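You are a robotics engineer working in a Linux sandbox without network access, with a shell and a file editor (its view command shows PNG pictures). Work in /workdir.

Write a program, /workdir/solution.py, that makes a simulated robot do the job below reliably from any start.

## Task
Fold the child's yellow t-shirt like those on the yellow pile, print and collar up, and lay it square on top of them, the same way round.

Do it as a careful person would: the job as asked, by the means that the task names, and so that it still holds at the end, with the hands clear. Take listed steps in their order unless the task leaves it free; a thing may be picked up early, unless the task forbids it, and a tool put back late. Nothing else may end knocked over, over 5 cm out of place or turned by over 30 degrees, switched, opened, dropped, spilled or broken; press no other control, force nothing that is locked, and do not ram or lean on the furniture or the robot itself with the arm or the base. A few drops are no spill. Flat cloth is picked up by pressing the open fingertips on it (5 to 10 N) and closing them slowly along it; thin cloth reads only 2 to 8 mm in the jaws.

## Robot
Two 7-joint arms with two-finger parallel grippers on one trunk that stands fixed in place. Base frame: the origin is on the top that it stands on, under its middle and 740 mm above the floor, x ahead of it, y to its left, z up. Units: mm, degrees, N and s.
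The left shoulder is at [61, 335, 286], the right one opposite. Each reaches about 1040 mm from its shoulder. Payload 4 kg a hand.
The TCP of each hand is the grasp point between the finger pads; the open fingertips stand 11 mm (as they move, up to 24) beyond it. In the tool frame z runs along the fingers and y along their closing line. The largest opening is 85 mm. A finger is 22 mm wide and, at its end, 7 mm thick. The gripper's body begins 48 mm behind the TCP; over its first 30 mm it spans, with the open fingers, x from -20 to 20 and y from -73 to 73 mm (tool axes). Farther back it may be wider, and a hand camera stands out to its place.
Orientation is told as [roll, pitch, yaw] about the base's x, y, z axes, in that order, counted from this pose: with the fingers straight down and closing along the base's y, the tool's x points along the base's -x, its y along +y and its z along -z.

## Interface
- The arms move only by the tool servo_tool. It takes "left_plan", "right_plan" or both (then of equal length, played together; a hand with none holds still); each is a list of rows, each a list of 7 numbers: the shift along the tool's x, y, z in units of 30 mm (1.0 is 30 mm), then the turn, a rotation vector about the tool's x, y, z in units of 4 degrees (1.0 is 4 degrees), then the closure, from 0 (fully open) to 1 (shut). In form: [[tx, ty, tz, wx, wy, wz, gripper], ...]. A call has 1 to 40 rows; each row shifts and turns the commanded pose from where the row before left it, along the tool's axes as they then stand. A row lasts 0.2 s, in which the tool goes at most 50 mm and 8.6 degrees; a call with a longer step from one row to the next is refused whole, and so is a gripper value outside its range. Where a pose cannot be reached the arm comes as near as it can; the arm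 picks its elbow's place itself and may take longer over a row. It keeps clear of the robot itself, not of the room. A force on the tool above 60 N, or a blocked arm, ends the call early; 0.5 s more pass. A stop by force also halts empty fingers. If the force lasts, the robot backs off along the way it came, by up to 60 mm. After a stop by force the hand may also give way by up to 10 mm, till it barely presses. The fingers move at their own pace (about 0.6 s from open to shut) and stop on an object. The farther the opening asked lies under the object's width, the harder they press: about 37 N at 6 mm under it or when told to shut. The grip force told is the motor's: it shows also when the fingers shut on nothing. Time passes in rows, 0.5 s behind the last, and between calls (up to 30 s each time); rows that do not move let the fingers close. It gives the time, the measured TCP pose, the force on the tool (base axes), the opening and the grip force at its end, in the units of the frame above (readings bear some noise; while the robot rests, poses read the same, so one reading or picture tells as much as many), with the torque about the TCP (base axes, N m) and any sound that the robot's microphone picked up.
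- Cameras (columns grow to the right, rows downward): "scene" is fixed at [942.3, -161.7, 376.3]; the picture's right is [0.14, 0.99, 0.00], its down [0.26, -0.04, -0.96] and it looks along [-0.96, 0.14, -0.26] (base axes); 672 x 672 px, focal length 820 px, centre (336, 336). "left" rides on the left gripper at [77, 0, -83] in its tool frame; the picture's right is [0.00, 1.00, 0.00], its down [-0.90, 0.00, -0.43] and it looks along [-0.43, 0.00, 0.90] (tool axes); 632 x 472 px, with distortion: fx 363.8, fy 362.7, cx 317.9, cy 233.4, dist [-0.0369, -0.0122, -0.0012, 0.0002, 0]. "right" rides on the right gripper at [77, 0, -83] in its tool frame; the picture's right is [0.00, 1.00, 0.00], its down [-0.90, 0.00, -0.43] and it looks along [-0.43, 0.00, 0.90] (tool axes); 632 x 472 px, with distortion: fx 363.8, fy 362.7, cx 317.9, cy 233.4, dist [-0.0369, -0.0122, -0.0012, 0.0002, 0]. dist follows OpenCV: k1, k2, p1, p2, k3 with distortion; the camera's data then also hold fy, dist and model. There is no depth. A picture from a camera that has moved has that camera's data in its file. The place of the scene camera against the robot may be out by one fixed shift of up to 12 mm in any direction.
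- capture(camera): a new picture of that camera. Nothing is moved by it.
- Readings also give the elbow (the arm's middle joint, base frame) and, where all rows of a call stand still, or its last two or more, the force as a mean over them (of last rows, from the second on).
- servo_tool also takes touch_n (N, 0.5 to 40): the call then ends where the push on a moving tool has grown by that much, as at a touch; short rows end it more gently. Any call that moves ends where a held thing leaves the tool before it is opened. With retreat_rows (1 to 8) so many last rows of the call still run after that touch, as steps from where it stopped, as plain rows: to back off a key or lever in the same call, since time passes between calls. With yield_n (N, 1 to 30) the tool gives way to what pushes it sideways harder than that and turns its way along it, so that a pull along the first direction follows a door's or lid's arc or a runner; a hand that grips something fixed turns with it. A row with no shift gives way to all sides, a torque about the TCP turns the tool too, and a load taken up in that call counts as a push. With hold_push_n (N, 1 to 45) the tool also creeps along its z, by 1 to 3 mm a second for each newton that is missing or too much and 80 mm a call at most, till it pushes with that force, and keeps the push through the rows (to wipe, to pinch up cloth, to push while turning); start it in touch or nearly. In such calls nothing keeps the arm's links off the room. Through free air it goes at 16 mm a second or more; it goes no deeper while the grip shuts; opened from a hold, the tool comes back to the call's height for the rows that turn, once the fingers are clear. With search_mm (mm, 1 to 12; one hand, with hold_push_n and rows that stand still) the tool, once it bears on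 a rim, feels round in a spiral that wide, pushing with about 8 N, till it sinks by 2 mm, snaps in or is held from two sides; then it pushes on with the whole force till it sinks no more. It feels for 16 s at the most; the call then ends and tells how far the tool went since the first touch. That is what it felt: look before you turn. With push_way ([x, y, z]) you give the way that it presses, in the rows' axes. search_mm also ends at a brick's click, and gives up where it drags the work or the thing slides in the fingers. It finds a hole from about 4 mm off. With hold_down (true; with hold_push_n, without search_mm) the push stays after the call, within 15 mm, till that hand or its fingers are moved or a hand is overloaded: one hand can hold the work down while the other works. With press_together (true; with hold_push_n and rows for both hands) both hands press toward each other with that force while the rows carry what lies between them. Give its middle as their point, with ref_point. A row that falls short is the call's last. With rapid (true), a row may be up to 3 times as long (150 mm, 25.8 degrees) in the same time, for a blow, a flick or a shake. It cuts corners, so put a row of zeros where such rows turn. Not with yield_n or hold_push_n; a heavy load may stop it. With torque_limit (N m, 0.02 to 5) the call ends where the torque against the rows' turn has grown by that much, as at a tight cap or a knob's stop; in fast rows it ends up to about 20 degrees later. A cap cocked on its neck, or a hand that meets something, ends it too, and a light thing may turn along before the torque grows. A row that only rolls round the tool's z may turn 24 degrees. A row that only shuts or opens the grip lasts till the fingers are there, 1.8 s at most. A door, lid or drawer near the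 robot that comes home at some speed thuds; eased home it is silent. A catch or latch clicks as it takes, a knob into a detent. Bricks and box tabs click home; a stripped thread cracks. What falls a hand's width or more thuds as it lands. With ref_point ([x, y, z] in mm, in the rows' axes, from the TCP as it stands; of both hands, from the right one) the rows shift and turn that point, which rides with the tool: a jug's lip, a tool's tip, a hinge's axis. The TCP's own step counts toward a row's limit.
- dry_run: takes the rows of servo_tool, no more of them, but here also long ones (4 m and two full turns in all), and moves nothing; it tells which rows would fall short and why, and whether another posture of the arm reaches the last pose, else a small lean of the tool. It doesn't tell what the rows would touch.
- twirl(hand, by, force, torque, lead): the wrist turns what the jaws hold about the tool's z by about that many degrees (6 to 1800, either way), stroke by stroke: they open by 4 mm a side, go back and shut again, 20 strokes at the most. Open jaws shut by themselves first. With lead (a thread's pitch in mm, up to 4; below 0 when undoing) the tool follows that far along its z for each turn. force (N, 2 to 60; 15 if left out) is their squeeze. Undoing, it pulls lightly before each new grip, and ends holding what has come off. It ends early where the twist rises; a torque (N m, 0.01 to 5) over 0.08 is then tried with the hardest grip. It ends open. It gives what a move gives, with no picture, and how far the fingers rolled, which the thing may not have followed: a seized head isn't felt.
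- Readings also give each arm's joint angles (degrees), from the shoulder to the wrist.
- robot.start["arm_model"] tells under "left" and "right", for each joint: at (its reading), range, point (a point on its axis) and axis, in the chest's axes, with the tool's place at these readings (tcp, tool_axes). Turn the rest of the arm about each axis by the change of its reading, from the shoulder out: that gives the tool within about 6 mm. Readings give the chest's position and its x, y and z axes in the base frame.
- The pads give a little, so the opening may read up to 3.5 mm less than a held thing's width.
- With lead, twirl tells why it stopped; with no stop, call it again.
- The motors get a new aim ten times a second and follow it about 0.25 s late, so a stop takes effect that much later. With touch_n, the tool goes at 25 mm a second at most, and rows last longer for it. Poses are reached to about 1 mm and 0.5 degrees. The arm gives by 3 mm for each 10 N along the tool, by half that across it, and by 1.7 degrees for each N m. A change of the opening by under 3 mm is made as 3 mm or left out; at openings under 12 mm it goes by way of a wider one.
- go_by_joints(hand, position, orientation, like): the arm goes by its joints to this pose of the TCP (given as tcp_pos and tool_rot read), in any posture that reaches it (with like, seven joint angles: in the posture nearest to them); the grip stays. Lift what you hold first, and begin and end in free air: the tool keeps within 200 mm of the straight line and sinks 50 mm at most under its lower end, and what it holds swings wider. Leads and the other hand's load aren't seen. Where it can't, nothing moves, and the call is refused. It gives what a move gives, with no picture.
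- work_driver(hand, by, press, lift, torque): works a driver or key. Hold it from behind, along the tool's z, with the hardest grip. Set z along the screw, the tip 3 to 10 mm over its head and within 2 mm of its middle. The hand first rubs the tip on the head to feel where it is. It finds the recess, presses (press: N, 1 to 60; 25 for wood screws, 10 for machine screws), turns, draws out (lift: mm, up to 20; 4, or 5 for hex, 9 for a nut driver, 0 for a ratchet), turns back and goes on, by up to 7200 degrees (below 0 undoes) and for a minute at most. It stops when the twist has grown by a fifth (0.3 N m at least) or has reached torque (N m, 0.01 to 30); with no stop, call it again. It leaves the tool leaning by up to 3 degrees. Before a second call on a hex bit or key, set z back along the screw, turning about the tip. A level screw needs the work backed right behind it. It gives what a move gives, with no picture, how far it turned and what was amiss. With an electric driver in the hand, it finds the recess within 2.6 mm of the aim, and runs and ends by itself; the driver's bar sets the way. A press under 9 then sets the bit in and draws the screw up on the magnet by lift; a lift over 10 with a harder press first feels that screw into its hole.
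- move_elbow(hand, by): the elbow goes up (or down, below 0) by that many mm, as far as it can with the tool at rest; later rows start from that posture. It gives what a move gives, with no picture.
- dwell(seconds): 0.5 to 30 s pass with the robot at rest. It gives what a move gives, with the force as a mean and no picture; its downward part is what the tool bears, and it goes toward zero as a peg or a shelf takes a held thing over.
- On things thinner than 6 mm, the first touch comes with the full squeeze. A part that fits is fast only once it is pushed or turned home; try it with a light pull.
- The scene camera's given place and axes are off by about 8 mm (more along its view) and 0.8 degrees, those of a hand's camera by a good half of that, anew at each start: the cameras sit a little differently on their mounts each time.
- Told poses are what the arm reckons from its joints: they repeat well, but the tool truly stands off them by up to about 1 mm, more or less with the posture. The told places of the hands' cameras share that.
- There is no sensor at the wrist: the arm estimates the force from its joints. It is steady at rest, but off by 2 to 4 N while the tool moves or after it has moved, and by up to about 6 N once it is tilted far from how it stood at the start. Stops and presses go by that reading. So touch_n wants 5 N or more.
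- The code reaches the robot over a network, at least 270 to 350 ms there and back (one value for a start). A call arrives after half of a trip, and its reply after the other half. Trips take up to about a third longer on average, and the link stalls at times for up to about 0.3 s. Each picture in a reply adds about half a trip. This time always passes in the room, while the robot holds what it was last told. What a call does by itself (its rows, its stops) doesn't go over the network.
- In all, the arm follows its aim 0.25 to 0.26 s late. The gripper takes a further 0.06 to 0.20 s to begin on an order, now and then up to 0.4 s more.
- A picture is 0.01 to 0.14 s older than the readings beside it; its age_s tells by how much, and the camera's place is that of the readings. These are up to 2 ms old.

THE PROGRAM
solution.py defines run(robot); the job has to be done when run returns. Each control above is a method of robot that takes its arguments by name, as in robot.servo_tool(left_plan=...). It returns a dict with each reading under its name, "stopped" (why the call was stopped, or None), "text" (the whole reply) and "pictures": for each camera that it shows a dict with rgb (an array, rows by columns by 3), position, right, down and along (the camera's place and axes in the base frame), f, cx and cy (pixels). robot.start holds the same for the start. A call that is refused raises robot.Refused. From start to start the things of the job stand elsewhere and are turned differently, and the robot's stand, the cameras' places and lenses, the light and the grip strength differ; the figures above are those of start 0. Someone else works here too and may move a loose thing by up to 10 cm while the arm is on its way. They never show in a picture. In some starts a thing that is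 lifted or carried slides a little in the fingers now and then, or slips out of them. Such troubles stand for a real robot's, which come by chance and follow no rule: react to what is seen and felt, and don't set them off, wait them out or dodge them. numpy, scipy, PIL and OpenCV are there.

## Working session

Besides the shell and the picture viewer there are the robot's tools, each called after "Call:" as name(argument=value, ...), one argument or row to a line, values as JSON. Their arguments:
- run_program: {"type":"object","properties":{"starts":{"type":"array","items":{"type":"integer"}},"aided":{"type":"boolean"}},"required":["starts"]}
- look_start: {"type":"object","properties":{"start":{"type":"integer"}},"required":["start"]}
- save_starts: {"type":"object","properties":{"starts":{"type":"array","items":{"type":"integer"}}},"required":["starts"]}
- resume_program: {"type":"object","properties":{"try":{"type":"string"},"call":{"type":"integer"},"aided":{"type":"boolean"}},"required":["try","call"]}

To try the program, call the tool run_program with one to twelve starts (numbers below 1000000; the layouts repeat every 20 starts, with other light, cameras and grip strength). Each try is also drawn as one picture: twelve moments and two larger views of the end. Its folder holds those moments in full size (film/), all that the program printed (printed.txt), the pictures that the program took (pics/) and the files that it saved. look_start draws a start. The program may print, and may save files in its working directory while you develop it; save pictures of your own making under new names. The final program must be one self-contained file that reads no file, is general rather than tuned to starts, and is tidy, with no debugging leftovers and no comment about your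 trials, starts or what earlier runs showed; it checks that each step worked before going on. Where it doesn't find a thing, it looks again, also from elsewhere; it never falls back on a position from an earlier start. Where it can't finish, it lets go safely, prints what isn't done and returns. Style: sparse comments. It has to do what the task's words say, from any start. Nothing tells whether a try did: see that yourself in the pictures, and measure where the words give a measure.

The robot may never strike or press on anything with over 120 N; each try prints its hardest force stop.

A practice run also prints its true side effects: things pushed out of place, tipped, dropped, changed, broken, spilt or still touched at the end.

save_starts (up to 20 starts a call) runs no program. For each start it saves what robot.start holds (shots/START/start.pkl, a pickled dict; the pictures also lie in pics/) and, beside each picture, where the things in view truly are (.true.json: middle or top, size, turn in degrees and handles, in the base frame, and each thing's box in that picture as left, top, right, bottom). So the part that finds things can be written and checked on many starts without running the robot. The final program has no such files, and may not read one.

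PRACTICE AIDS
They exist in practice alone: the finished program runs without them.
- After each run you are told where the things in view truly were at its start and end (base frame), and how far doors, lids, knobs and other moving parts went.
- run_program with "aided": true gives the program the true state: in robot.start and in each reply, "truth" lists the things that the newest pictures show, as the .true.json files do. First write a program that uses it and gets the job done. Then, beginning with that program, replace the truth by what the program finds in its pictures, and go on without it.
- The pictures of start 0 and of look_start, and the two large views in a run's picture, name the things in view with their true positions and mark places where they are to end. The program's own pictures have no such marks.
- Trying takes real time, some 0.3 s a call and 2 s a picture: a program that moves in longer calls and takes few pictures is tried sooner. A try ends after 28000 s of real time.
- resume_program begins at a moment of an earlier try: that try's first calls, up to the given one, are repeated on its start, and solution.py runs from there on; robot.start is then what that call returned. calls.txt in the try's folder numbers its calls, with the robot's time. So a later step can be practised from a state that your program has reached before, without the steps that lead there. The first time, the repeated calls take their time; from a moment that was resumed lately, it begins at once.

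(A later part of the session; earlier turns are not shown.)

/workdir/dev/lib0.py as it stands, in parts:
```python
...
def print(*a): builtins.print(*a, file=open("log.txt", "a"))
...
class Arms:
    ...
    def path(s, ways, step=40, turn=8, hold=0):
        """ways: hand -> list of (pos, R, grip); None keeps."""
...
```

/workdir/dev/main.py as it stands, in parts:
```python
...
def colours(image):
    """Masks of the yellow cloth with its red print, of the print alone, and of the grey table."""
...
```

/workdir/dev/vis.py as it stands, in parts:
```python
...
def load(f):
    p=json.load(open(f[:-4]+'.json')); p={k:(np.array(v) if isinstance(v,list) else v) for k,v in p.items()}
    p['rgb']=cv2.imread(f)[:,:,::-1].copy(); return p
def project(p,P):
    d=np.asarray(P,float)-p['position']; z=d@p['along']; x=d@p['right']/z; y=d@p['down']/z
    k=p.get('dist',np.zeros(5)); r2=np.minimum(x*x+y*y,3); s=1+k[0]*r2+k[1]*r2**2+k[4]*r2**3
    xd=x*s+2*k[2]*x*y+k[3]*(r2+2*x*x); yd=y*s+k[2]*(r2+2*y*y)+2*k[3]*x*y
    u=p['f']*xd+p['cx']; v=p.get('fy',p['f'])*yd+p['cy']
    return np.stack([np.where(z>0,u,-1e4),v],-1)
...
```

Call:
run_program(
  starts=[2000,2001,2002,2003,2004,2005,2006,2007,2008,2009,2010,2011],
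  aided=false,
)

```text
start 2000: the program ran to its end; ended at 201 s after 85 calls; force stops 0; side effects: none; picture: runs/016_start2000/film.png
truly, at the start (base frame, mm): yellow t-shirt middle [255.0, -40.0, 2.0], its own corners (two of the hem, then the upper outer ends) [[460.0, 111.0, 2.0], [460.0, -191.0, 3.0], [154.0, -270.0, 3.0], [154.0, 190.0, 3.0]], the middle of its top edge [75.0, -40.0, 2.0], 100% lying open; folded yellow t-shirt middle [367.0, 256.0, 30.0], turned 89.0 degrees; folded yellow t-shirt middle [372.0, 250.0, 10.0], turned 86.0 degrees; indigo packet middle [265.0, -560.0, 11.0], turned 98.0 degrees
truly, at the end (base frame, mm): yellow t-shirt middle [370.0, 259.0, 52.0], its own corners (two of the hem, then the upper outer ends) [[281.0, 235.0, 50.0], [294.0, 297.0, 50.0], [328.0, 214.0, 55.0], [327.0, 302.0, 51.0]], the middle of its top edge [269.0, 261.0, 42.0], 29% lying open; folded yellow t-shirt middle [367.0, 256.0, 30.0], turned 89.0 degrees; folded yellow t-shirt middle [373.0, 250.0, 10.0], turned 86.0 degrees; indigo packet middle [265.0, -560.0, 11.0], turned 98.0 degrees; brown mailer right inner wall middle [338.0, -673.0, 2.0], turned to 0.0 degrees (shut 90.0, open 0.0); brown mailer right wall top middle [338.0, -708.0, 2.0], turned to 0.0 degrees (shut 90.0, open 0.0)
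truly, parts that move: brown mailer right inner wall turns from 90 (shut) to 0 (open) degrees: 0 at the start, 0 to 0 on the way, 0 at the end; brown mailer right wall top turns from 90 (shut) to 0 (open) degrees: 0 at the start, 0 to 0 on the way, 0 at the end
The shirt lies folded on the pile.

start 2001: the program ran to its end; ended at 209 s after 86 calls; force stops 0; side effects: none; picture: runs/016_start2001/film.png
truly, at the start (base frame, mm): yellow t-shirt middle [315.0, -4.0, 2.0], its own corners (two of the hem, then the upper outer ends) [[518.0, 150.0, 2.0], [523.0, -151.0, 3.0], [218.0, -236.0, 3.0], [210.0, 224.0, 3.0]], the middle of its top edge [135.0, -7.0, 2.0], 100% lying open; folded yellow t-shirt middle [305.0, 425.0, 30.0], turned 76.0 degrees; folded yellow t-shirt middle [310.0, 418.0, 10.0], turned 73.0 degrees; indigo packet middle [315.0, -460.0, 11.0], turned 98.0 degrees
truly, at the end (base frame, mm): yellow t-shirt middle [319.0, 423.0, 53.0], its own corners (two of the hem, then the upper outer ends) [[251.0, 421.0, 46.0], [258.0, 486.0, 44.0], [261.0, 398.0, 64.0], [294.0, 474.0, 54.0]], the middle of its top edge [216.0, 446.0, 42.0], 30% lying open; folded yellow t-shirt middle [306.0, 425.0, 30.0], turned 76.0 degrees; folded yellow t-shirt middle [310.0, 418.0, 10.0], turned 73.0 degrees; indigo packet middle [315.0, -460.0, 11.0], turned 98.0 degrees; brown mailer right inner wall middle [388.0, -573.0, 2.0], turned to 0.0 degrees (shut 90.0, open 0.0); brown mailer right wall top middle [388.0, -608.0, 2.0], turned to 0.0 degrees (shut 90.0, open 0.0); brown mailer right outer wall middle [388.0, -644.0, 2.0], turned to -0.0 degrees (shut 90.0, open 0.0); brown mailer right front ear middle [476.0,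 -655.0, 2.0], turned to -0.0 degrees (shut 90.0, open 0.0); brown mailer right back ear middle [300.0, -655.0, 2.0], turned to 0.0 degrees (shut 90.0, open 0.0)
truly, parts that move: brown mailer right inner wall turns from 90 (shut) to 0 (open) degrees: 0 at the start, 0 to 0 on the way, 0 at the end; brown mailer right wall top turns from 90 (shut) to 0 (open) degrees: 0 at the start, 0 to 0 on the way, 0 at the end; brown mailer right outer wall turns from 90 (shut) to 0 (open) degrees: -0 at the start, -0 to -0 on the way, -0 at the end; brown mailer right front ear turns from 90 (shut) to 0 (open) degrees: -0 at the start, -0 to -0 on the way, -0 at the end; brown mailer right back ear turns from 90 (shut) to 0 (open) degrees: 0 at the start, 0 to 0 on the way, 0 at the end
The shirt lies folded on the pile.

start 2002: the program ran to its end; ended at 209 s after 83 calls; force stops 0; side effects: none; picture: runs/016_start2002/film.png
truly, at the start (base frame, mm): yellow t-shirt middle [255.0, 10.0, 2.0], its own corners (two of the hem, then the upper outer ends) [[460.0, 161.0, 2.0], [460.0, -141.0, 3.0], [154.0, -220.0, 3.0], [154.0, 240.0, 3.0]], the middle of its top edge [75.0, 10.0, 2.0], 100% lying open; folded yellow t-shirt middle [357.0, 339.0, 30.0], turned 88.0 degrees; folded yellow t-shirt middle [363.0, 333.0, 10.0], turned 85.0 degrees
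truly, at the end (base frame, mm): yellow t-shirt middle [366.0, 339.0, 51.0], its own corners (two of the hem, then the upper outer ends) [[276.0, 310.0, 49.0], [285.0, 385.0, 50.0], [333.0, 292.0, 55.0], [333.0, 382.0, 50.0]], the middle of its top edge [264.0, 340.0, 44.0], 29% lying open; folded yellow t-shirt middle [357.0, 339.0, 30.0], turned 88.0 degrees; folded yellow t-shirt middle [363.0, 333.0, 10.0], turned 85.0 degrees; indigo packet middle [265.0, -510.0, 11.0], turned 98.0 degrees; brown mailer right inner wall middle [338.0, -623.0, 2.0], turned to 0.0 degrees (shut 90.0, open 0.0); brown mailer right wall top middle [338.0, -658.0, 2.0], turned to 0.0 degrees (shut 90.0, open 0.0); brown mailer right front ear middle [426.0, -705.0, 2.0], turned to -0.0 degrees (shut 90.0, open 0.0); brown mailer right outer wall middle [338.0, -694.0, 2.0], turned to -0.0 degrees (shut 90.0, open 0.0)
truly, parts that move: brown mailer right inner wall turns from 90 (shut) to 0 (open) degrees: 0 at the start, 0 to 0 on the way, 0 at the end; brown mailer right wall top turns from 90 (shut) to 0 (open) degrees: 0 at the start, 0 to 0 on the way, 0 at the end; brown mailer right front ear turns from 90 (shut) to 0 (open) degrees: -0 at the start, -0 to -0 on the way, -0 at the end; brown mailer right outer wall turns from 90 (shut) to 0 (open) degrees: -0 at the start, -0 to -0 on the way, -0 at the end
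The shirt lies folded on the pile.

start 2003: the program ran to its end; ended at 205 s after 83 calls; force stops 0; side effects: none; picture: runs/016_start2003/film.png
truly, at the start (base frame, mm): yellow t-shirt middle [255.0, 10.0, 2.0], its own corners (two of the hem, then the upper outer ends) [[460.0, 161.0, 2.0], [460.0, -141.0, 3.0], [154.0, -220.0, 3.0], [154.0, 240.0, 3.0]], the middle of its top edge [75.0, 10.0, 2.0], 100% lying open; folded yellow t-shirt middle [282.0, 363.0, 30.0], turned 103.0 degrees; folded yellow t-shirt middle [289.0, 359.0, 10.0], turned 100.0 degrees
truly, at the end (base frame, mm): yellow t-shirt middle [288.0, 368.0, 52.0], its own corners (two of the hem, then the upper outer ends) [[213.0, 313.0, 47.0], [205.0, 394.0, 49.0], [253.0, 322.0, 55.0], [242.0, 405.0, 55.0]], the middle of its top edge [183.0, 356.0, 42.0], 30% lying open; folded yellow t-shirt middle [282.0, 363.0, 30.0], turned 102.0 degrees; folded yellow t-shirt middle [289.0, 359.0, 10.0], turned 100.0 degrees; indigo packet middle [265.0, -510.0, 11.0], turned 98.0 degrees; brown mailer right inner wall middle [338.0, -623.0, 2.0], turned to 0.0 degrees (shut 90.0, open 0.0); brown mailer right wall top middle [338.0, -658.0, 2.0], turned to 0.0 degrees (shut 90.0, open 0.0); brown mailer right front ear middle [426.0, -705.0, 2.0], turned to -0.0 degrees (shut 90.0, open 0.0); brown mailer right outer wall middle [338.0, -694.0, 2.0], turned to -0.0 degrees (shut 90.0, open 0.0)
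truly, parts that move: brown mailer right inner wall turns from 90 (shut) to 0 (open) degrees: 0 at the start, 0 to 0 on the way, 0 at the end; brown mailer right wall top turns from 90 (shut) to 0 (open) degrees: 0 at the start, 0 to 0 on the way, 0 at the end; brown mailer right front ear turns from 90 (shut) to 0 (open) degrees: -0 at the start, -0 to -0 on the way, -0 at the end; brown mailer right outer wall turns from 90 (shut) to 0 (open) degrees: -0 at the start, -0 to -0 on the way, -0 at the end
The shirt lies folded on the pile.

start 2004: the program ran to its end; ended at 204 s after 83 calls; force stops 0; side effects: none; picture: runs/016_start2004/film.png
truly, at the start (base frame, mm): yellow t-shirt middle [255.0, 10.0, 2.0], its own corners (two of the hem, then the upper outer ends) [[460.0, 161.0, 2.0], [460.0, -141.0, 3.0], [154.0, -220.0, 3.0], [154.0, 240.0, 3.0]], the middle of its top edge [75.0, 10.0, 2.0], 100% lying open; folded yellow t-shirt middle [361.0, 334.0, 30.0], turned 98.0 degrees; folded yellow t-shirt middle [368.0, 329.0, 10.0], turned 96.0 degrees
truly, at the end (base frame, mm): yellow t-shirt middle [362.0, 337.0, 51.0], its own corners (two of the hem, then the upper outer ends) [[283.0, 298.0, 49.0], [282.0, 380.0, 48.0], [324.0, 281.0, 56.0], [315.0, 372.0, 49.0]], the middle of its top edge [258.0, 323.0, 37.0], 30% lying open; folded yellow t-shirt middle [362.0, 334.0, 30.0], turned 98.0 degrees; folded yellow t-shirt middle [368.0, 329.0, 10.0], turned 96.0 degrees; indigo packet middle [265.0, -510.0, 11.0], turned 98.0 degrees; brown mailer right inner wall middle [338.0, -623.0, 2.0], turned to 0.0 degrees (shut 90.0, open 0.0); brown mailer right wall top middle [338.0, -658.0, 2.0], turned to 0.0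 degrees (shut 90.0, open 0.0); brown mailer right front ear middle [426.0, -705.0, 2.0], turned to -0.0 degrees (shut 90.0, open 0.0); brown mailer right outer wall middle [338.0, -694.0, 2.0], turned to -0.0 degrees (shut 90.0, open 0.0)
truly, parts that move: brown mailer right inner wall turns from 90 (shut) to 0 (open) degrees: 0 at the start, 0 to 0 on the way, 0 at the end; brown mailer right wall top turns from 90 (shut) to 0 (open) degrees: 0 at the start, 0 to 0 on the way, 0 at the end; brown mailer right front ear turns from 90 (shut) to 0 (open) degrees: -0 at the start, -0 to -0 on the way, -0 at the end; brown mailer right outer wall turns from 90 (shut) to 0 (open) degrees: -0 at the start, -0 to -0 on the way, -0 at the end
The shirt lies folded on the pile.

start 2005: the program ran to its end; ended at 204 s after 83 calls; force stops 0; side effects: none; picture: runs/016_start2005/film.png
truly, at the start (base frame, mm): yellow t-shirt middle [255.0, 10.0, 2.0], its own corners (two of the hem, then the upper outer ends) [[460.0, 161.0, 2.0], [460.0, -141.0, 3.0], [154.0, -220.0, 3.0], [154.0, 240.0, 3.0]], the middle of its top edge [75.0, 10.0, 2.0], 100% lying open; folded yellow t-shirt middle [283.0, 353.0, 30.0], turned 100.0 degrees; folded yellow t-shirt middle [290.0, 349.0, 10.0], turned 97.0 degrees
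truly, at the end (base frame, mm): yellow t-shirt middle [287.0, 357.0, 52.0], its own corners (two of the hem, then the upper outer ends) [[214.0, 310.0, 47.0], [212.0, 390.0, 49.0], [237.0, 324.0, 61.0], [236.0, 386.0, 50.0]], the middle of its top edge [181.0, 348.0, 41.0], 31% lying open; folded yellow t-shirt middle [283.0, 353.0, 30.0], turned 100.0 degrees; folded yellow t-shirt middle [290.0, 349.0, 10.0], turned 97.0 degrees; indigo packet middle [265.0, -510.0, 11.0], turned 98.0 degrees; brown mailer right inner wall middle [338.0, -623.0, 2.0], turned to 0.0 degrees (shut 90.0, open 0.0); brown mailer right wall top middle [338.0, -658.0, 2.0], turned to 0.0 degrees (shut 90.0, open 0.0); brown mailer right front ear middle [426.0, -705.0, 2.0], turned to -0.0 degrees (shut 90.0, open 0.0); brown mailer right outer wall middle [338.0, -694.0, 2.0], turned to -0.0 degrees (shut 90.0, open 0.0)
truly, parts that move: brown mailer right inner wall turns from 90 (shut) to 0 (open) degrees: 0 at the start, 0 to 0 on the way, 0 at the end; brown mailer right wall top turns from 90 (shut) to 0 (open) degrees: 0 at the start, 0 to 0 on the way, 0 at the end; brown mailer right front ear turns from 90 (shut) to 0 (open) degrees: -0 at the start, -0 to -0 on the way, -0 at the end; brown mailer right outer wall turns from 90 (shut) to 0 (open) degrees: -0 at the start, -0 to -0 on the way, -0 at the end
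The shirt lies folded on the pile.

start 2006: the program ran to its end; ended at 203 s after 85 calls; force stops 0; side effects: none; picture: runs/016_start2006/film.png
truly, at the start (base frame, mm): yellow t-shirt middle [319.0, -50.0, 2.0], its own corners (two of the hem, then the upper outer ends) [[534.0, 87.0, 2.0], [513.0, -214.0, 3.0], [203.0, -272.0, 3.0], [234.0, 187.0, 3.0]], the middle of its top edge [140.0, -37.0, 2.0], 100% lying open; folded yellow t-shirt middle [394.0, 356.0, 30.0], turned 68.0 degrees; folded yellow t-shirt middle [398.0, 349.0, 10.0], turned 66.0 degrees
truly, at the end (base frame, mm): yellow t-shirt middle [403.0, 352.0, 52.0], its own corners (two of the hem, then the upper outer ends) [[310.0, 343.0, 47.0], [345.0, 418.0, 47.0], [364.0, 336.0, 58.0], [382.0, 405.0, 52.0]], the middle of its top edge [306.0, 398.0, 42.0], 31% lying open; folded yellow t-shirt middle [394.0, 356.0, 30.0], turned 68.0 degrees; folded yellow t-shirt middle [398.0, 349.0, 10.0], turned 66.0 degrees; indigo packet middle [315.0, -510.0, 11.0], turned 98.0 degrees; brown mailer right inner wall middle [388.0, -623.0, 2.0], turned to 0.0 degrees (shut 90.0, open 0.0); brown mailer right wall top middle [388.0, -658.0, 2.0], turned to 0.0 degrees (shut 90.0, open 0.0); brown mailer right outer wall middle [388.0, -694.0, 2.0], turned to -0.0 degrees (shut 90.0, open 0.0); brown mailer right front ear middle [476.0, -705.0, 2.0], turned to -0.0 degrees (shut 90.0, open 0.0); brown mailer right back ear middle [300.0, -705.0, 2.0], turned to 0.0 degrees (shut 90.0, open 0.0)
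truly, parts that move: brown mailer right inner wall turns from 90 (shut) to 0 (open) degrees: 0 at the start, 0 to 0 on the way, 0 at the end; brown mailer right wall top turns from 90 (shut) to 0 (open) degrees: 0 at the start, 0 to 0 on the way, 0 at the end; brown mailer right outer wall turns from 90 (shut) to 0 (open) degrees: -0 at the start, -0 to -0 on the way, -0 at the end; brown mailer right front ear turns from 90 (shut) to 0 (open) degrees: -0 at the start, -0 to -0 on the way, -0 at the end; brown mailer right back ear turns from 90 (shut) to 0 (open) degrees: 0 at the start, 0 to 0 on the way, 0 at the end
The shirt lies folded on the pile.

start 2007: the program ran to its end; ended at 236 s after 94 calls; force stops 0; side effects: none; picture: runs/016_start2007/film.png
truly, at the start (base frame, mm): yellow t-shirt middle [340.0, 2.0, 2.0], its own corners (two of the hem, then the upper outer ends) [[546.0, 151.0, 2.0], [544.0, -150.0, 3.0], [237.0, -227.0, 3.0], [241.0, 233.0, 3.0]], the middle of its top edge [160.0, 4.0, 2.0], 100% lying open; folded yellow t-shirt middle [416.0, 368.0, 30.0], turned 99.0 degrees; folded yellow t-shirt middle [423.0, 364.0, 10.0], turned 97.0 degrees
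truly, at the end (base frame, mm): yellow t-shirt middle [423.0, 370.0, 51.0], its own corners (two of the hem, then the upper outer ends) [[337.0, 328.0, 49.0], [334.0, 394.0, 50.0], [399.0, 319.0, 57.0], [368.0, 396.0, 50.0]], the middle of its top edge [324.0, 357.0, 46.0], 29% lying open; folded yellow t-shirt middle [417.0, 368.0, 30.0], turned 99.0 degrees; folded yellow t-shirt middle [423.0, 364.0, 10.0], turned 97.0 degrees; indigo packet middle [315.0, -460.0, 11.0], turned 98.0 degrees; brown mailer right inner wall middle [388.0, -573.0, 2.0], turned to 0.0 degrees (shut 90.0, open 0.0); brown mailer right wall top middle [388.0, -608.0, 2.0], turned to 0.0 degrees (shut 90.0, open 0.0); brown mailer right outer wall middle [388.0, -644.0, 2.0], turned to -0.0 degrees (shut 90.0, open 0.0); brown mailer right front ear middle [476.0, -655.0, 2.0], turned to -0.0 degrees (shut 90.0, open 0.0); brown mailer right back ear middle [300.0, -655.0, 2.0], turned to 0.0 degrees (shut 90.0, open 0.0)
truly, parts that move: brown mailer right inner wall turns from 90 (shut) to 0 (open) degrees: 0 at the start, 0 to 0 on the way, 0 at the end; brown mailer right wall top turns from 90 (shut) to 0 (open) degrees: 0 at the start, 0 to 0 on the way, 0 at the end; brown mailer right outer wall turns from 90 (shut) to 0 (open) degrees: -0 at the start, -0 to -0 on the way, -0 at the end; brown mailer right front ear turns from 90 (shut) to 0 (open) degrees: -0 at the start, -0 to -0 on the way, -0 at the end; brown mailer right back ear turns from 90 (shut) to 0 (open) degrees: 0 at the start, 0 to 0 on the way, 0 at the end
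The shirt lies folded on the pile.

start 2008: the program ran to its end; ended at 208 s after 85 calls; force stops 0; side effects: none; picture: runs/016_start2008/film.png
truly, at the start (base frame, mm): yellow t-shirt middle [305.0, 10.0, 2.0], its own corners (two of the hem, then the upper outer ends) [[510.0, 161.0, 2.0], [510.0, -141.0, 3.0], [204.0, -220.0, 3.0], [204.0, 240.0, 3.0]], the middle of its top edge [125.0, 10.0, 2.0], 100% lying open; folded yellow t-shirt middle [419.0, 268.0, 30.0], turned 90.0 degrees; folded yellow t-shirt middle [425.0, 262.0, 10.0], turned 87.0 degrees; indigo packet middle [315.0, -510.0, 11.0], turned 98.0 degrees
truly, at the end (base frame, mm): yellow t-shirt middle [425.0, 266.0, 52.0], its own corners (two of the hem, then the upper outer ends) [[345.0, 230.0, 49.0], [352.0, 301.0, 49.0], [375.0, 233.0, 59.0], [381.0, 309.0, 54.0]], the middle of its top edge [319.0, 260.0, 42.0], 29% lying open; indigo packet middle [315.0, -510.0, 11.0], turned 98.0 degrees; brown mailer right inner wall middle [388.0, -623.0, 2.0], turned to 0.0 degrees (shut 90.0, open 0.0); brown mailer right wall top middle [388.0, -658.0, 2.0], turned to 0.0 degrees (shut 90.0, open 0.0); brown mailer right outer wall middle [388.0, -694.0, 2.0], turned to -0.0 degrees (shut 90.0, open 0.0); brown mailer right front ear middle [476.0, -705.0, 2.0], turned to -0.0 degrees (shut 90.0, open 0.0); brown mailer right back ear middle [300.0, -705.0, 2.0], turned to 0.0 degrees (shut 90.0, open 0.0)
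truly, parts that move: brown mailer right inner wall turns from 90 (shut) to 0 (open) degrees: 0 at the start, 0 to 0 on the way, 0 at the end; brown mailer right wall top turns from 90 (shut) to 0 (open) degrees: 0 at the start, 0 to 0 on the way, 0 at the end; brown mailer right outer wall turns from 90 (shut) to 0 (open) degrees: -0 at the start, -0 to -0 on the way, -0 at the end; brown mailer right front ear turns from 90 (shut) to 0 (open) degrees: -0 at the start, -0 to -0 on the way, -0 at the end; brown mailer right back ear turns from 90 (shut) to 0 (open) degrees: 0 at the start, 0 to 0 on the way, 0 at the end
The shirt lies folded on the pile.

start 2009: the program ran to its end; ended at 204 s after 83 calls; force stops 0; side effects: none; picture: runs/016_start2009/film.png
truly, at the start (base frame, mm): yellow t-shirt middle [255.0, 10.0, 2.0], its own corners (two of the hem, then the upper outer ends) [[460.0, 161.0, 2.0], [460.0, -141.0, 3.0], [154.0, -220.0, 3.0], [154.0, 240.0, 3.0]], the middle of its top edge [75.0, 10.0, 2.0], 100% lying open; folded yellow t-shirt middle [359.0, 349.0, 30.0], turned 102.0 degrees; folded yellow t-shirt middle [367.0, 344.0, 10.0], turned 99.0 degrees
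truly, at the end (base frame, mm): yellow t-shirt middle [368.0, 350.0, 52.0], its own corners (two of the hem, then the upper outer ends) [[291.0, 303.0, 50.0], [283.0, 359.0, 51.0], [351.0, 300.0, 61.0], [318.0, 380.0, 53.0]], the middle of its top edge [265.0, 329.0, 42.0], 29% lying open; folded yellow t-shirt middle [360.0, 349.0, 30.0], turned 102.0 degrees; folded yellow t-shirt middle [367.0, 344.0, 10.0], turned 99.0 degrees; indigo packet middle [265.0, -510.0, 11.0], turned 98.0 degrees; brown mailer right inner wall middle [338.0, -623.0, 2.0], turned to 0.0 degrees (shut 90.0, open 0.0); brown mailer right wall top middle [338.0, -658.0, 2.0], turned to 0.0 degrees (shut 90.0, open 0.0); brown mailer right front ear middle [426.0, -705.0, 2.0], turned to -0.0 degrees (shut 90.0, open 0.0); brown mailer right outer wall middle [338.0, -694.0, 2.0], turned to -0.0 degrees (shut 90.0, open 0.0)
truly, parts that move: brown mailer right inner wall turns from 90 (shut) to 0 (open) degrees: 0 at the start, 0 to 0 on the way, 0 at the end; brown mailer right wall top turns from 90 (shut) to 0 (open) degrees: 0 at the start, 0 to 0 on the way, 0 at the end; brown mailer right front ear turns from 90 (shut) to 0 (open) degrees: -0 at the start, -0 to -0 on the way, -0 at the end; brown mailer right outer wall turns from 90 (shut) to 0 (open) degrees: -0 at the start, -0 to -0 on the way, -0 at the end
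The shirt lies folded on the pile.

start 2010: the program ran to its end; ended at 214 s after 86 calls; force stops 0; side effects: none; picture: runs/016_start2010/film.png
truly, at the start (base frame, mm): yellow t-shirt middle [255.0, 60.0, 2.0], its own corners (two of the hem, then the upper outer ends) [[460.0, 211.0, 2.0], [460.0, -91.0, 3.0], [154.0, -170.0, 3.0], [154.0, 290.0, 3.0]], the middle of its top edge [75.0, 60.0, 2.0], 100% lying open; folded yellow t-shirt middle [304.0, 421.0, 30.0], turned 74.0 degrees; folded yellow t-shirt middle [308.0, 414.0, 10.0], turned 71.0 degrees
truly, at the end (base frame, mm): yellow t-shirt middle [316.0, 419.0, 53.0], its own corners (two of the hem, then the upper outer ends) [[230.0, 398.0, 45.0], [263.0, 470.0, 51.0], [261.0, 411.0, 59.0], [299.0, 457.0, 56.0]], the middle of its top edge [216.0, 456.0, 42.0], 30% lying open; folded yellow t-shirt middle [304.0, 421.0, 30.0], turned 74.0 degrees; folded yellow t-shirt middle [308.0, 414.0, 10.0], turned 71.0 degrees; indigo packet middle [265.0, -460.0, 11.0], turned 98.0 degrees; brown mailer right inner wall middle [338.0, -573.0, 2.0], turned to 0.0 degrees (shut 90.0, open 0.0); brown mailer right wall top middle [338.0, -608.0, 2.0], turned to 0.0 degrees (shut 90.0, open 0.0); brown mailer right front ear middle [426.0, -655.0, 2.0], turned to -0.0 degrees (shut 90.0, open 0.0); brown mailer right outer wall middle [338.0, -644.0, 2.0], turned to -0.0 degrees (shut 90.0, open 0.0); brown mailer right back ear middle [250.0, -655.0, 2.0], turned to 0.0 degrees (shut 90.0, open 0.0)
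truly, parts that move: brown mailer right inner wall turns from 90 (shut) to 0 (open) degrees: 0 at the start, 0 to 0 on the way, 0 at the end; brown mailer right wall top turns from 90 (shut) to 0 (open) degrees: 0 at the start, 0 to 0 on the way, 0 at the end; brown mailer right front ear turns from 90 (shut) to 0 (open) degrees: -0 at the start, -0 to -0 on the way, -0 at the end; brown mailer right outer wall turns from 90 (shut) to 0 (open) degrees: -0 at the start, -0 to -0 on the way, -0 at the end; brown mailer right back ear turns from 90 (shut) to 0 (open) degrees: 0 at the start, 0 to 0 on the way, 0 at the end
The shirt lies folded on the pile.

start 2011: the program ran to its end; ended at 224 s after 85 calls; force stops 0; side effects: none; picture: runs/016_start2011/film.png
truly, at the start (base frame, mm): yellow t-shirt middle [255.0, 110.0, 2.0], its own corners (two of the hem, then the upper outer ends) [[460.0, 261.0, 2.0], [460.0, -41.0, 3.0], [154.0, -120.0, 3.0], [154.0, 340.0, 3.0]], the middle of its top edge [75.0, 110.0, 2.0], 100% lying open; folded yellow t-shirt middle [351.0, 400.0, 30.0], turned 93.0 degrees; folded yellow t-shirt middle [357.0, 394.0, 10.0], turned 90.0 degrees
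truly, at the end (base frame, mm): yellow t-shirt middle [365.0, 403.0, 52.0], its own corners (two of the hem, then the upper outer ends) [[284.0, 373.0, 49.0], [284.0, 431.0, 48.0], [329.0, 359.0, 59.0], [324.0, 448.0, 56.0]], the middle of its top edge [259.0, 404.0, 42.0], 29% lying open; indigo packet middle [265.0, -410.0, 11.0], turned 98.0 degrees; brown mailer right inner wall middle [338.0, -523.0, 2.0], turned to 0.0 degrees (shut 90.0, open 0.0); brown mailer right wall top middle [338.0, -558.0, 2.0], turned to 0.0 degrees (shut 90.0, open 0.0); brown mailer right front ear middle [426.0, -605.0, 2.0], turned to -0.0 degrees (shut 90.0, open 0.0); brown mailer right outer wall middle [338.0, -594.0, 2.0], turned to -0.0 degrees (shut 90.0, open 0.0); brown mailer right back ear middle [250.0, -605.0, 2.0], turned to 0.0 degrees (shut 90.0, open 0.0); brown mailer front wall middle [427.0, -720.0, 2.0], turned to 0.0 degrees (shut 90.0, open 0.0); brown mailer middle [338.0, -720.0, 2.0], turned 90.0 degrees
truly, parts that move: brown mailer right inner wall turns from 90 (shut) to 0 (open) degrees: 0 at the start, 0 to 0 on the way, 0 at the end; brown mailer right wall top turns from 90 (shut) to 0 (open) degrees: 0 at the start, 0 to 0 on the way, 0 at the end; brown mailer right front ear turns from 90 (shut) to 0 (open) degrees: -0 at the start, -0 to -0 on the way, -0 at the end; brown mailer right outer wall turns from 90 (shut) to 0 (open) degrees: -0 at the start, -0 to -0 on the way, -0 at the end; brown mailer right back ear turns from 90 (shut) to 0 (open) degrees: 0 at the start, 0 to 0 on the way, 0 at the end; brown mailer front wall turns from 90 (shut) to 0 (open) degrees: 0 at the start, 0 to 0 on the way, 0 at the end
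The shirt lies folded on the pile.
```

```bash
cd /workdir && python dev/ends.py v/a.jpg 4 1.5 runs/016_start20{00,01,02,03,04,05,06,07,08,09,10,11} && cat dev/ends.py
```

```text
import sys,glob,re,json; sys.path.insert(0,'/workdir/dev')
from vis import *
# final top view of the pile, with the pile's true box
out,cols,s=sys.argv[1],int(sys.argv[2]),float(sys.argv[3])
PILE={0:(367,256,-1),1:(305,425,-14),2:(357,339,-2),3:(282,363,13),4:(361,334,8),5:(283,353,10),6:(394,356,-22),7:(416,368,9),8:(419,268,0),9:(359,349,12),10:(304,421,-16),11:(351,400,3),12:(358,305,-5),13:(395,359,-17),14:(410,355,14),15:(363,282,10),16:(379,393,-4),17:(364,332,-4),18:(417,229,7),19:(342,262,9)}
ims=[]
for d in sys.argv[4:]:
    k=int(d.split('start')[-1].split('_')[0].strip('/'))
    x,y,yaw=PILE[k%20]
    p=load(sorted(glob.glob(f'{d}/pics/*_left.png'))[-1])
    a,b=np.meshgrid(np.arange(-150,150,1/s),np.arange(-140,140,1/s),indexing='ij')
    c,n=np.cos(np.radians(yaw)),np.sin(np.radians(yaw))
    uv=project(p,np.stack([x+a*c-b*n,y+a*n+b*c,a*0+52],-1)).astype(np.float32)
    im=cv2.remap(p['rgb'],uv[...,0],uv[...,1],cv2.INTER_CUBIC)
    im=np.clip(im*(215/np.percentile(im[...,0],90)),0,255).astype(np.uint8)
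    cv2.rectangle(im,(int(50*s),int(50.5*s)),(int(230*s),int(249.5*s)),(0,0,255),1)
    cv2.putText(im,str(k),(2,16),0,0.6,(255,0,0),2); ims.append(im)
while len(ims)%cols: ims.append(ims[0]*0)
cv2.imwrite(out,np.vstack([np.hstack(ims[i:i+cols]) for i in range(0,len(ims),cols)])[:,:,::-1],[1,90])
```

View /workdir/v/a.jpg

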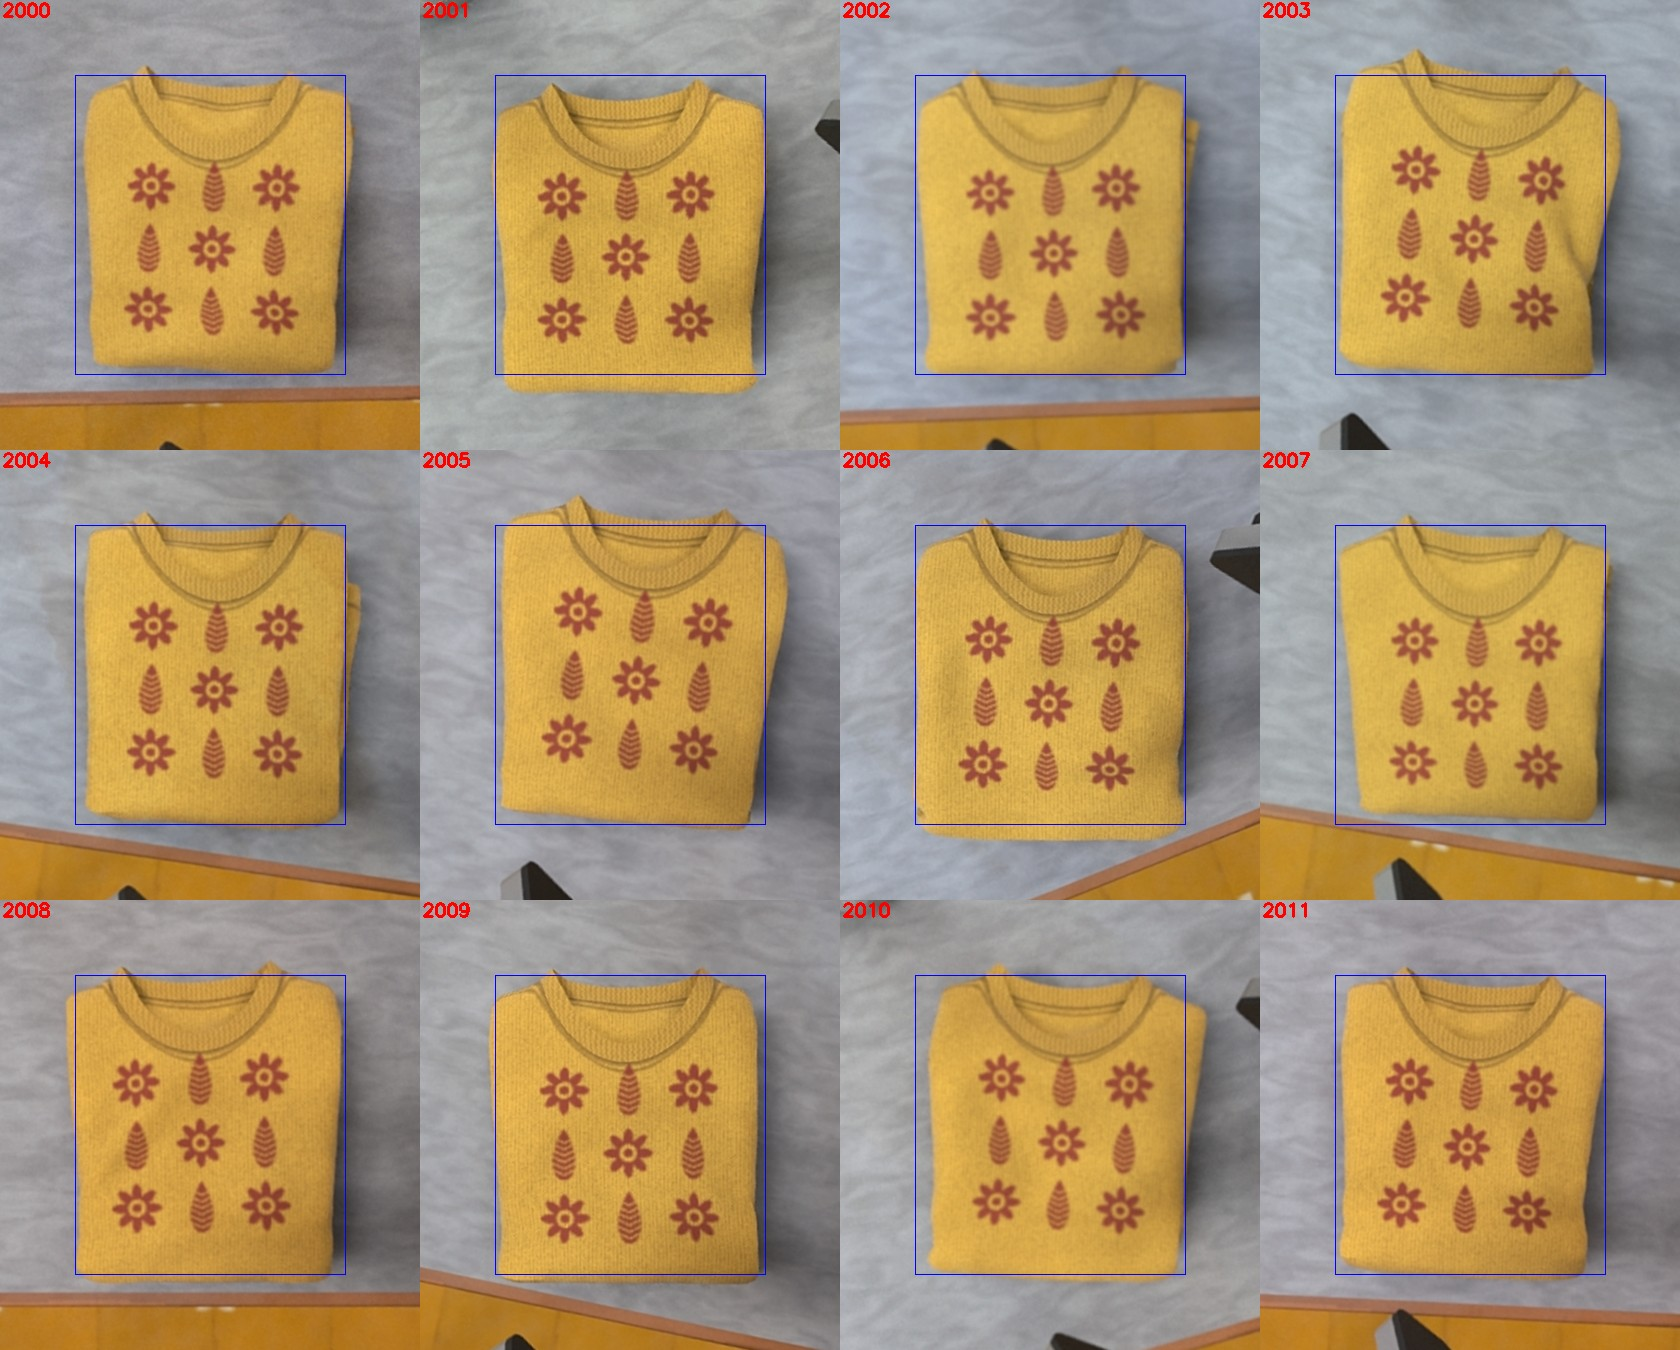

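```bash
cd /workdir && cat > dev/measure.py <<'EOF'
import sys,glob; sys.path.insert(0,'/workdir/dev')
from vis import *
from scipy import ndimage
import main as M
PILE={0:(367,256,-1),1:(305,425,-14),2:(357,339,-2),3:(282,363,13),4:(361,334,8),5:(283,353,10),6:(394,356,-22),7:(416,368,9),8:(419,268,0),9:(359,349,12),10:(304,421,-16),11:(351,400,3),12:(358,305,-5),13:(395,359,-17),14:(410,355,14),15:(363,282,10),16:(379,393,-4),17:(364,332,-4),18:(417,229,7),19:(342,262,9)}
def rect(p,x,y,yaw,z):
    a,b=np.meshgrid(np.arange(-150,150.),np.arange(-140,140.),indexing='ij')
    c,n=np.cos(np.radians(yaw)),np.sin(np.radians(yaw))
    uv=project(p,np.stack([x+a*c-b*n,y+a*n+b*c,a*0+z],-1)).astype(np.float32)
    return cv2.remap(cv2.GaussianBlur(p['rgb'],(0,0),0.7),uv[...,0],uv[...,1],cv2.INTER_LINEAR),a,b
def printfit(im,a,b):
    cl,pr,_=M.colours(im)
    pr=pr&(np.abs(a-15)<90)&(np.abs(b)<80)&ndimage.binary_erosion(cl,iterations=8)
    P=np.column_stack([a[pr],b[pr]])
    ij=np.array([(i,j) for i in(-1,0,1) for j in(-1,0,1)],float)
    C=np.median(P,0)+ij*42
    for _ in range(10):
        k=np.linalg.norm(P[:,None]-C,axis=2).argmin(1)
        C=np.array([P[k==i].mean(0) for i in range(9)])
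    A=np.linalg.lstsq(np.column_stack([ij,np.ones(9)]),C,rcond=None)[0]
    return A[2], np.degrees(np.arctan2(A[0,1],A[0,0])), np.degrees(np.arctan2(-A[1,0],A[1,1])), np.linalg.norm(A[:2],axis=1)
rows=[]
for d in sys.argv[1:]:
    k=int(d.split('start')[-1].split('_')[0].strip('/'))
    x,y,yaw=PILE[k%20]
    ps=sorted(glob.glob(f'{d}/pics/*_left.png'))
    try:
        im,a,b=rect(load(ps[-1]),x,y,yaw,60)
        c,r1,r2,s=printfit(im,a,b)
        c0,q1,q2,s0=printfit(*rect(load(ps[-2]),x,y,yaw,40))
    except Exception as e:
        print(d,'?',e); continue
    rows.append((k%20,f"{d:22s} L{k%20:2d} pile {x},{y},{yaw:3d}  print at {c[0]-c0[0]:5.1f} {c[1]-c0[1]:5.1f}  axis {r1-q1:5.1f} cross {r2-q2:5.1f}  scale {(s/s0).round(2)}   (model {c0.round(0)} {q1:.1f} {q2:.1f})"))
for r in sorted(rows): print(r[1])
EOF
python dev/measure.py runs/016_* runs/015_* 2>&1 | cut -c1-170
python - <<'EOF'
import glob,cv2,numpy as np
ims=[]
for d in sorted(glob.glob('/workdir/runs/016_*')):
    im=cv2.imread(sorted(glob.glob(d+'/film/*.png'))[-1]); print(im.shape,end=' ')
    h,w=im.shape[:2]
    c=cv2.resize(im[int(h*.45):int(h*.85),int(w*.6):],None,fx=1.5*672/w,fy=1.5*672/w,interpolation=cv2.INTER_CUBIC)
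    cv2.putText(c,d[-4:],(2,16),0,0.6,(0,0,255),2); ims.append(c)
cv2.imwrite('/workdir/v/b.jpg',np.vstack([np.hstack(ims[i:i+4]) for i in range(0,12,4)]))
EOF
```

```text
runs/016_start2000     L 0 pile 367,256, -1  print at -12.9  -2.2  axis  -2.3 cross  -0.4  scale [1.02 1.06]   (model [29.  4.] 1.1 -0.7)
runs/015_start21       L 1 pile 305,425,-14  print at -15.6  -2.1  axis  -5.1 cross  -2.5  scale [1.02 1.06]   (model [28.  1.] 1.3 -0.7)
runs/016_start2001     L 1 pile 305,425,-14  print at -11.3  -3.8  axis  -1.7 cross   0.9  scale [1.02 1.07]   (model [33.  1.] 1.4 -0.6)
runs/015_start22       L 2 pile 357,339, -2  print at  -7.7  -0.3  axis  -0.2 cross   3.3  scale [1.01 1.05]   (model [32.  2.] 1.3 -0.7)
runs/016_start2002     L 2 pile 357,339, -2  print at  -9.1  -1.9  axis  -0.3 cross   2.0  scale [1.01 1.05]   (model [28.  4.] 1.4 -0.6)
runs/015_start23       L 3 pile 282,363, 13  print at -15.6   3.5  axis  -1.0 cross   1.3  scale [1.03 1.06]   (model [26.  2.] 1.4 -0.6)
runs/016_start2003     L 3 pile 282,363, 13  print at -15.3   3.2  axis  -5.5 cross  -4.3  scale [1.03 1.05]   (model [25. -1.] 1.3 -0.7)
runs/015_start24       L 4 pile 361,334,  8  print at -14.9   7.3  axis  -5.9 cross  -4.4  scale [1.01 1.06]   (model [29.  0.] 1.6 -0.5)
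runs/016_start2004     L 4 pile 361,334,  8  print at -21.4  -0.4  axis  -2.7 cross  -0.4  scale [1.03 1.06]   (model [32.  3.] 1.6 -0.5)
runs/015_start25       L 5 pile 283,353, 10  print at -22.0   3.9  axis  -3.3 cross  -1.0  scale [1.03 1.05]   (model [28.  1.] 1.5 -0.3)
runs/016_start2005     L 5 pile 283,353, 10  print at -19.5   1.8  axis  -6.9 cross  -4.3  scale [1.03 1.06]   (model [24.  2.] 1.1 -0.8)
runs/015_start6        L 6 pile 394,356,-22  print at  -7.8  -3.6  axis  -0.6 cross   2.2  scale [1.02 1.06]   (model [29.  4.] 1.9 0.1)
runs/016_start2006     L 6 pile 394,356,-22  print at -14.1  -2.3  axis  -4.4 cross  -1.8  scale [1.02 1.06]   (model [33.  2.] 1.8 -0.2)
runs/015_start27       L 7 pile 416,368,  9  print at -10.6  -2.7  axis  -4.8 cross  -3.1  scale [1.02 1.06]   (model [28.  1.] 1.8 0.0)
runs/015_start7        L 7 pile 416,368,  9  print at -18.2  -5.7  axis   0.2 cross   2.4  scale [1.03 1.06]   (model [27.  3.] 2.0 0.1)
runs/016_start2007     L 7 pile 416,368,  9  print at  -6.1  -2.6  axis  -2.5 cross  -1.2  scale [1.02 1.06]   (model [25.  6.] 1.8 -0.2)
runs/015_start28       L 8 pile 419,268,  0  print at  -9.3  -2.9  axis  -3.4 cross  -0.8  scale [1.03 1.06]   (model [31. -1.] 2.1 0.2)
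runs/016_start2008     L 8 pile 419,268,  0  print at -18.6  -6.7  axis  -0.6 cross   2.3  scale [1.03 1.06]   (model [31.  1.] 1.3 -0.5)
runs/015_start29       L 9 pile 359,349, 12  print at  -9.5  -3.7  axis   0.2 cross   2.6  scale [1.04 1.05]   (model [26.  0.] 1.7 -0.3)
runs/016_start2009     L 9 pile 359,349, 12  print at -12.2  -1.6  axis  -1.6 cross   0.8  scale [1.03 1.06]   (model [32.  1.] 1.9 -0.0)
runs/016_start2010     L10 pile 304,421,-16  print at -13.7   1.7  axis  -4.9 cross  -3.3  scale [1.03 1.06]   (model [26.  6.] 1.6 -0.3)
runs/015_start11       L11 pile 351,400,  3  print at  -9.9  -2.5  axis  -2.3 cross  -0.2  scale [1.03 1.06]   (model [29.  2.] 1.5 -0.5)
runs/016_start2011     L11 pile 351,400,  3  print at  -7.9   1.1  axis  -5.0 cross  -3.3  scale [1.02 1.05]   (model [23. -3.] 1.7 -0.3)
runs/015_start18       L18 pile 417,229,  7  print at  -3.0  -5.3  axis  -0.7 cross   0.6  scale [1.01 1.07]   (model [29.  3.] 1.6 -0.4)
(400, 640, 3) (400, 640, 3) (400, 640, 3) (400, 640, 3) (400, 640, 3) (400, 640, 3) (400, 640, 3) (400, 640, 3) (400, 640, 3) (400, 640, 3) (400, 640, 3) (400, 640, 3) 
```

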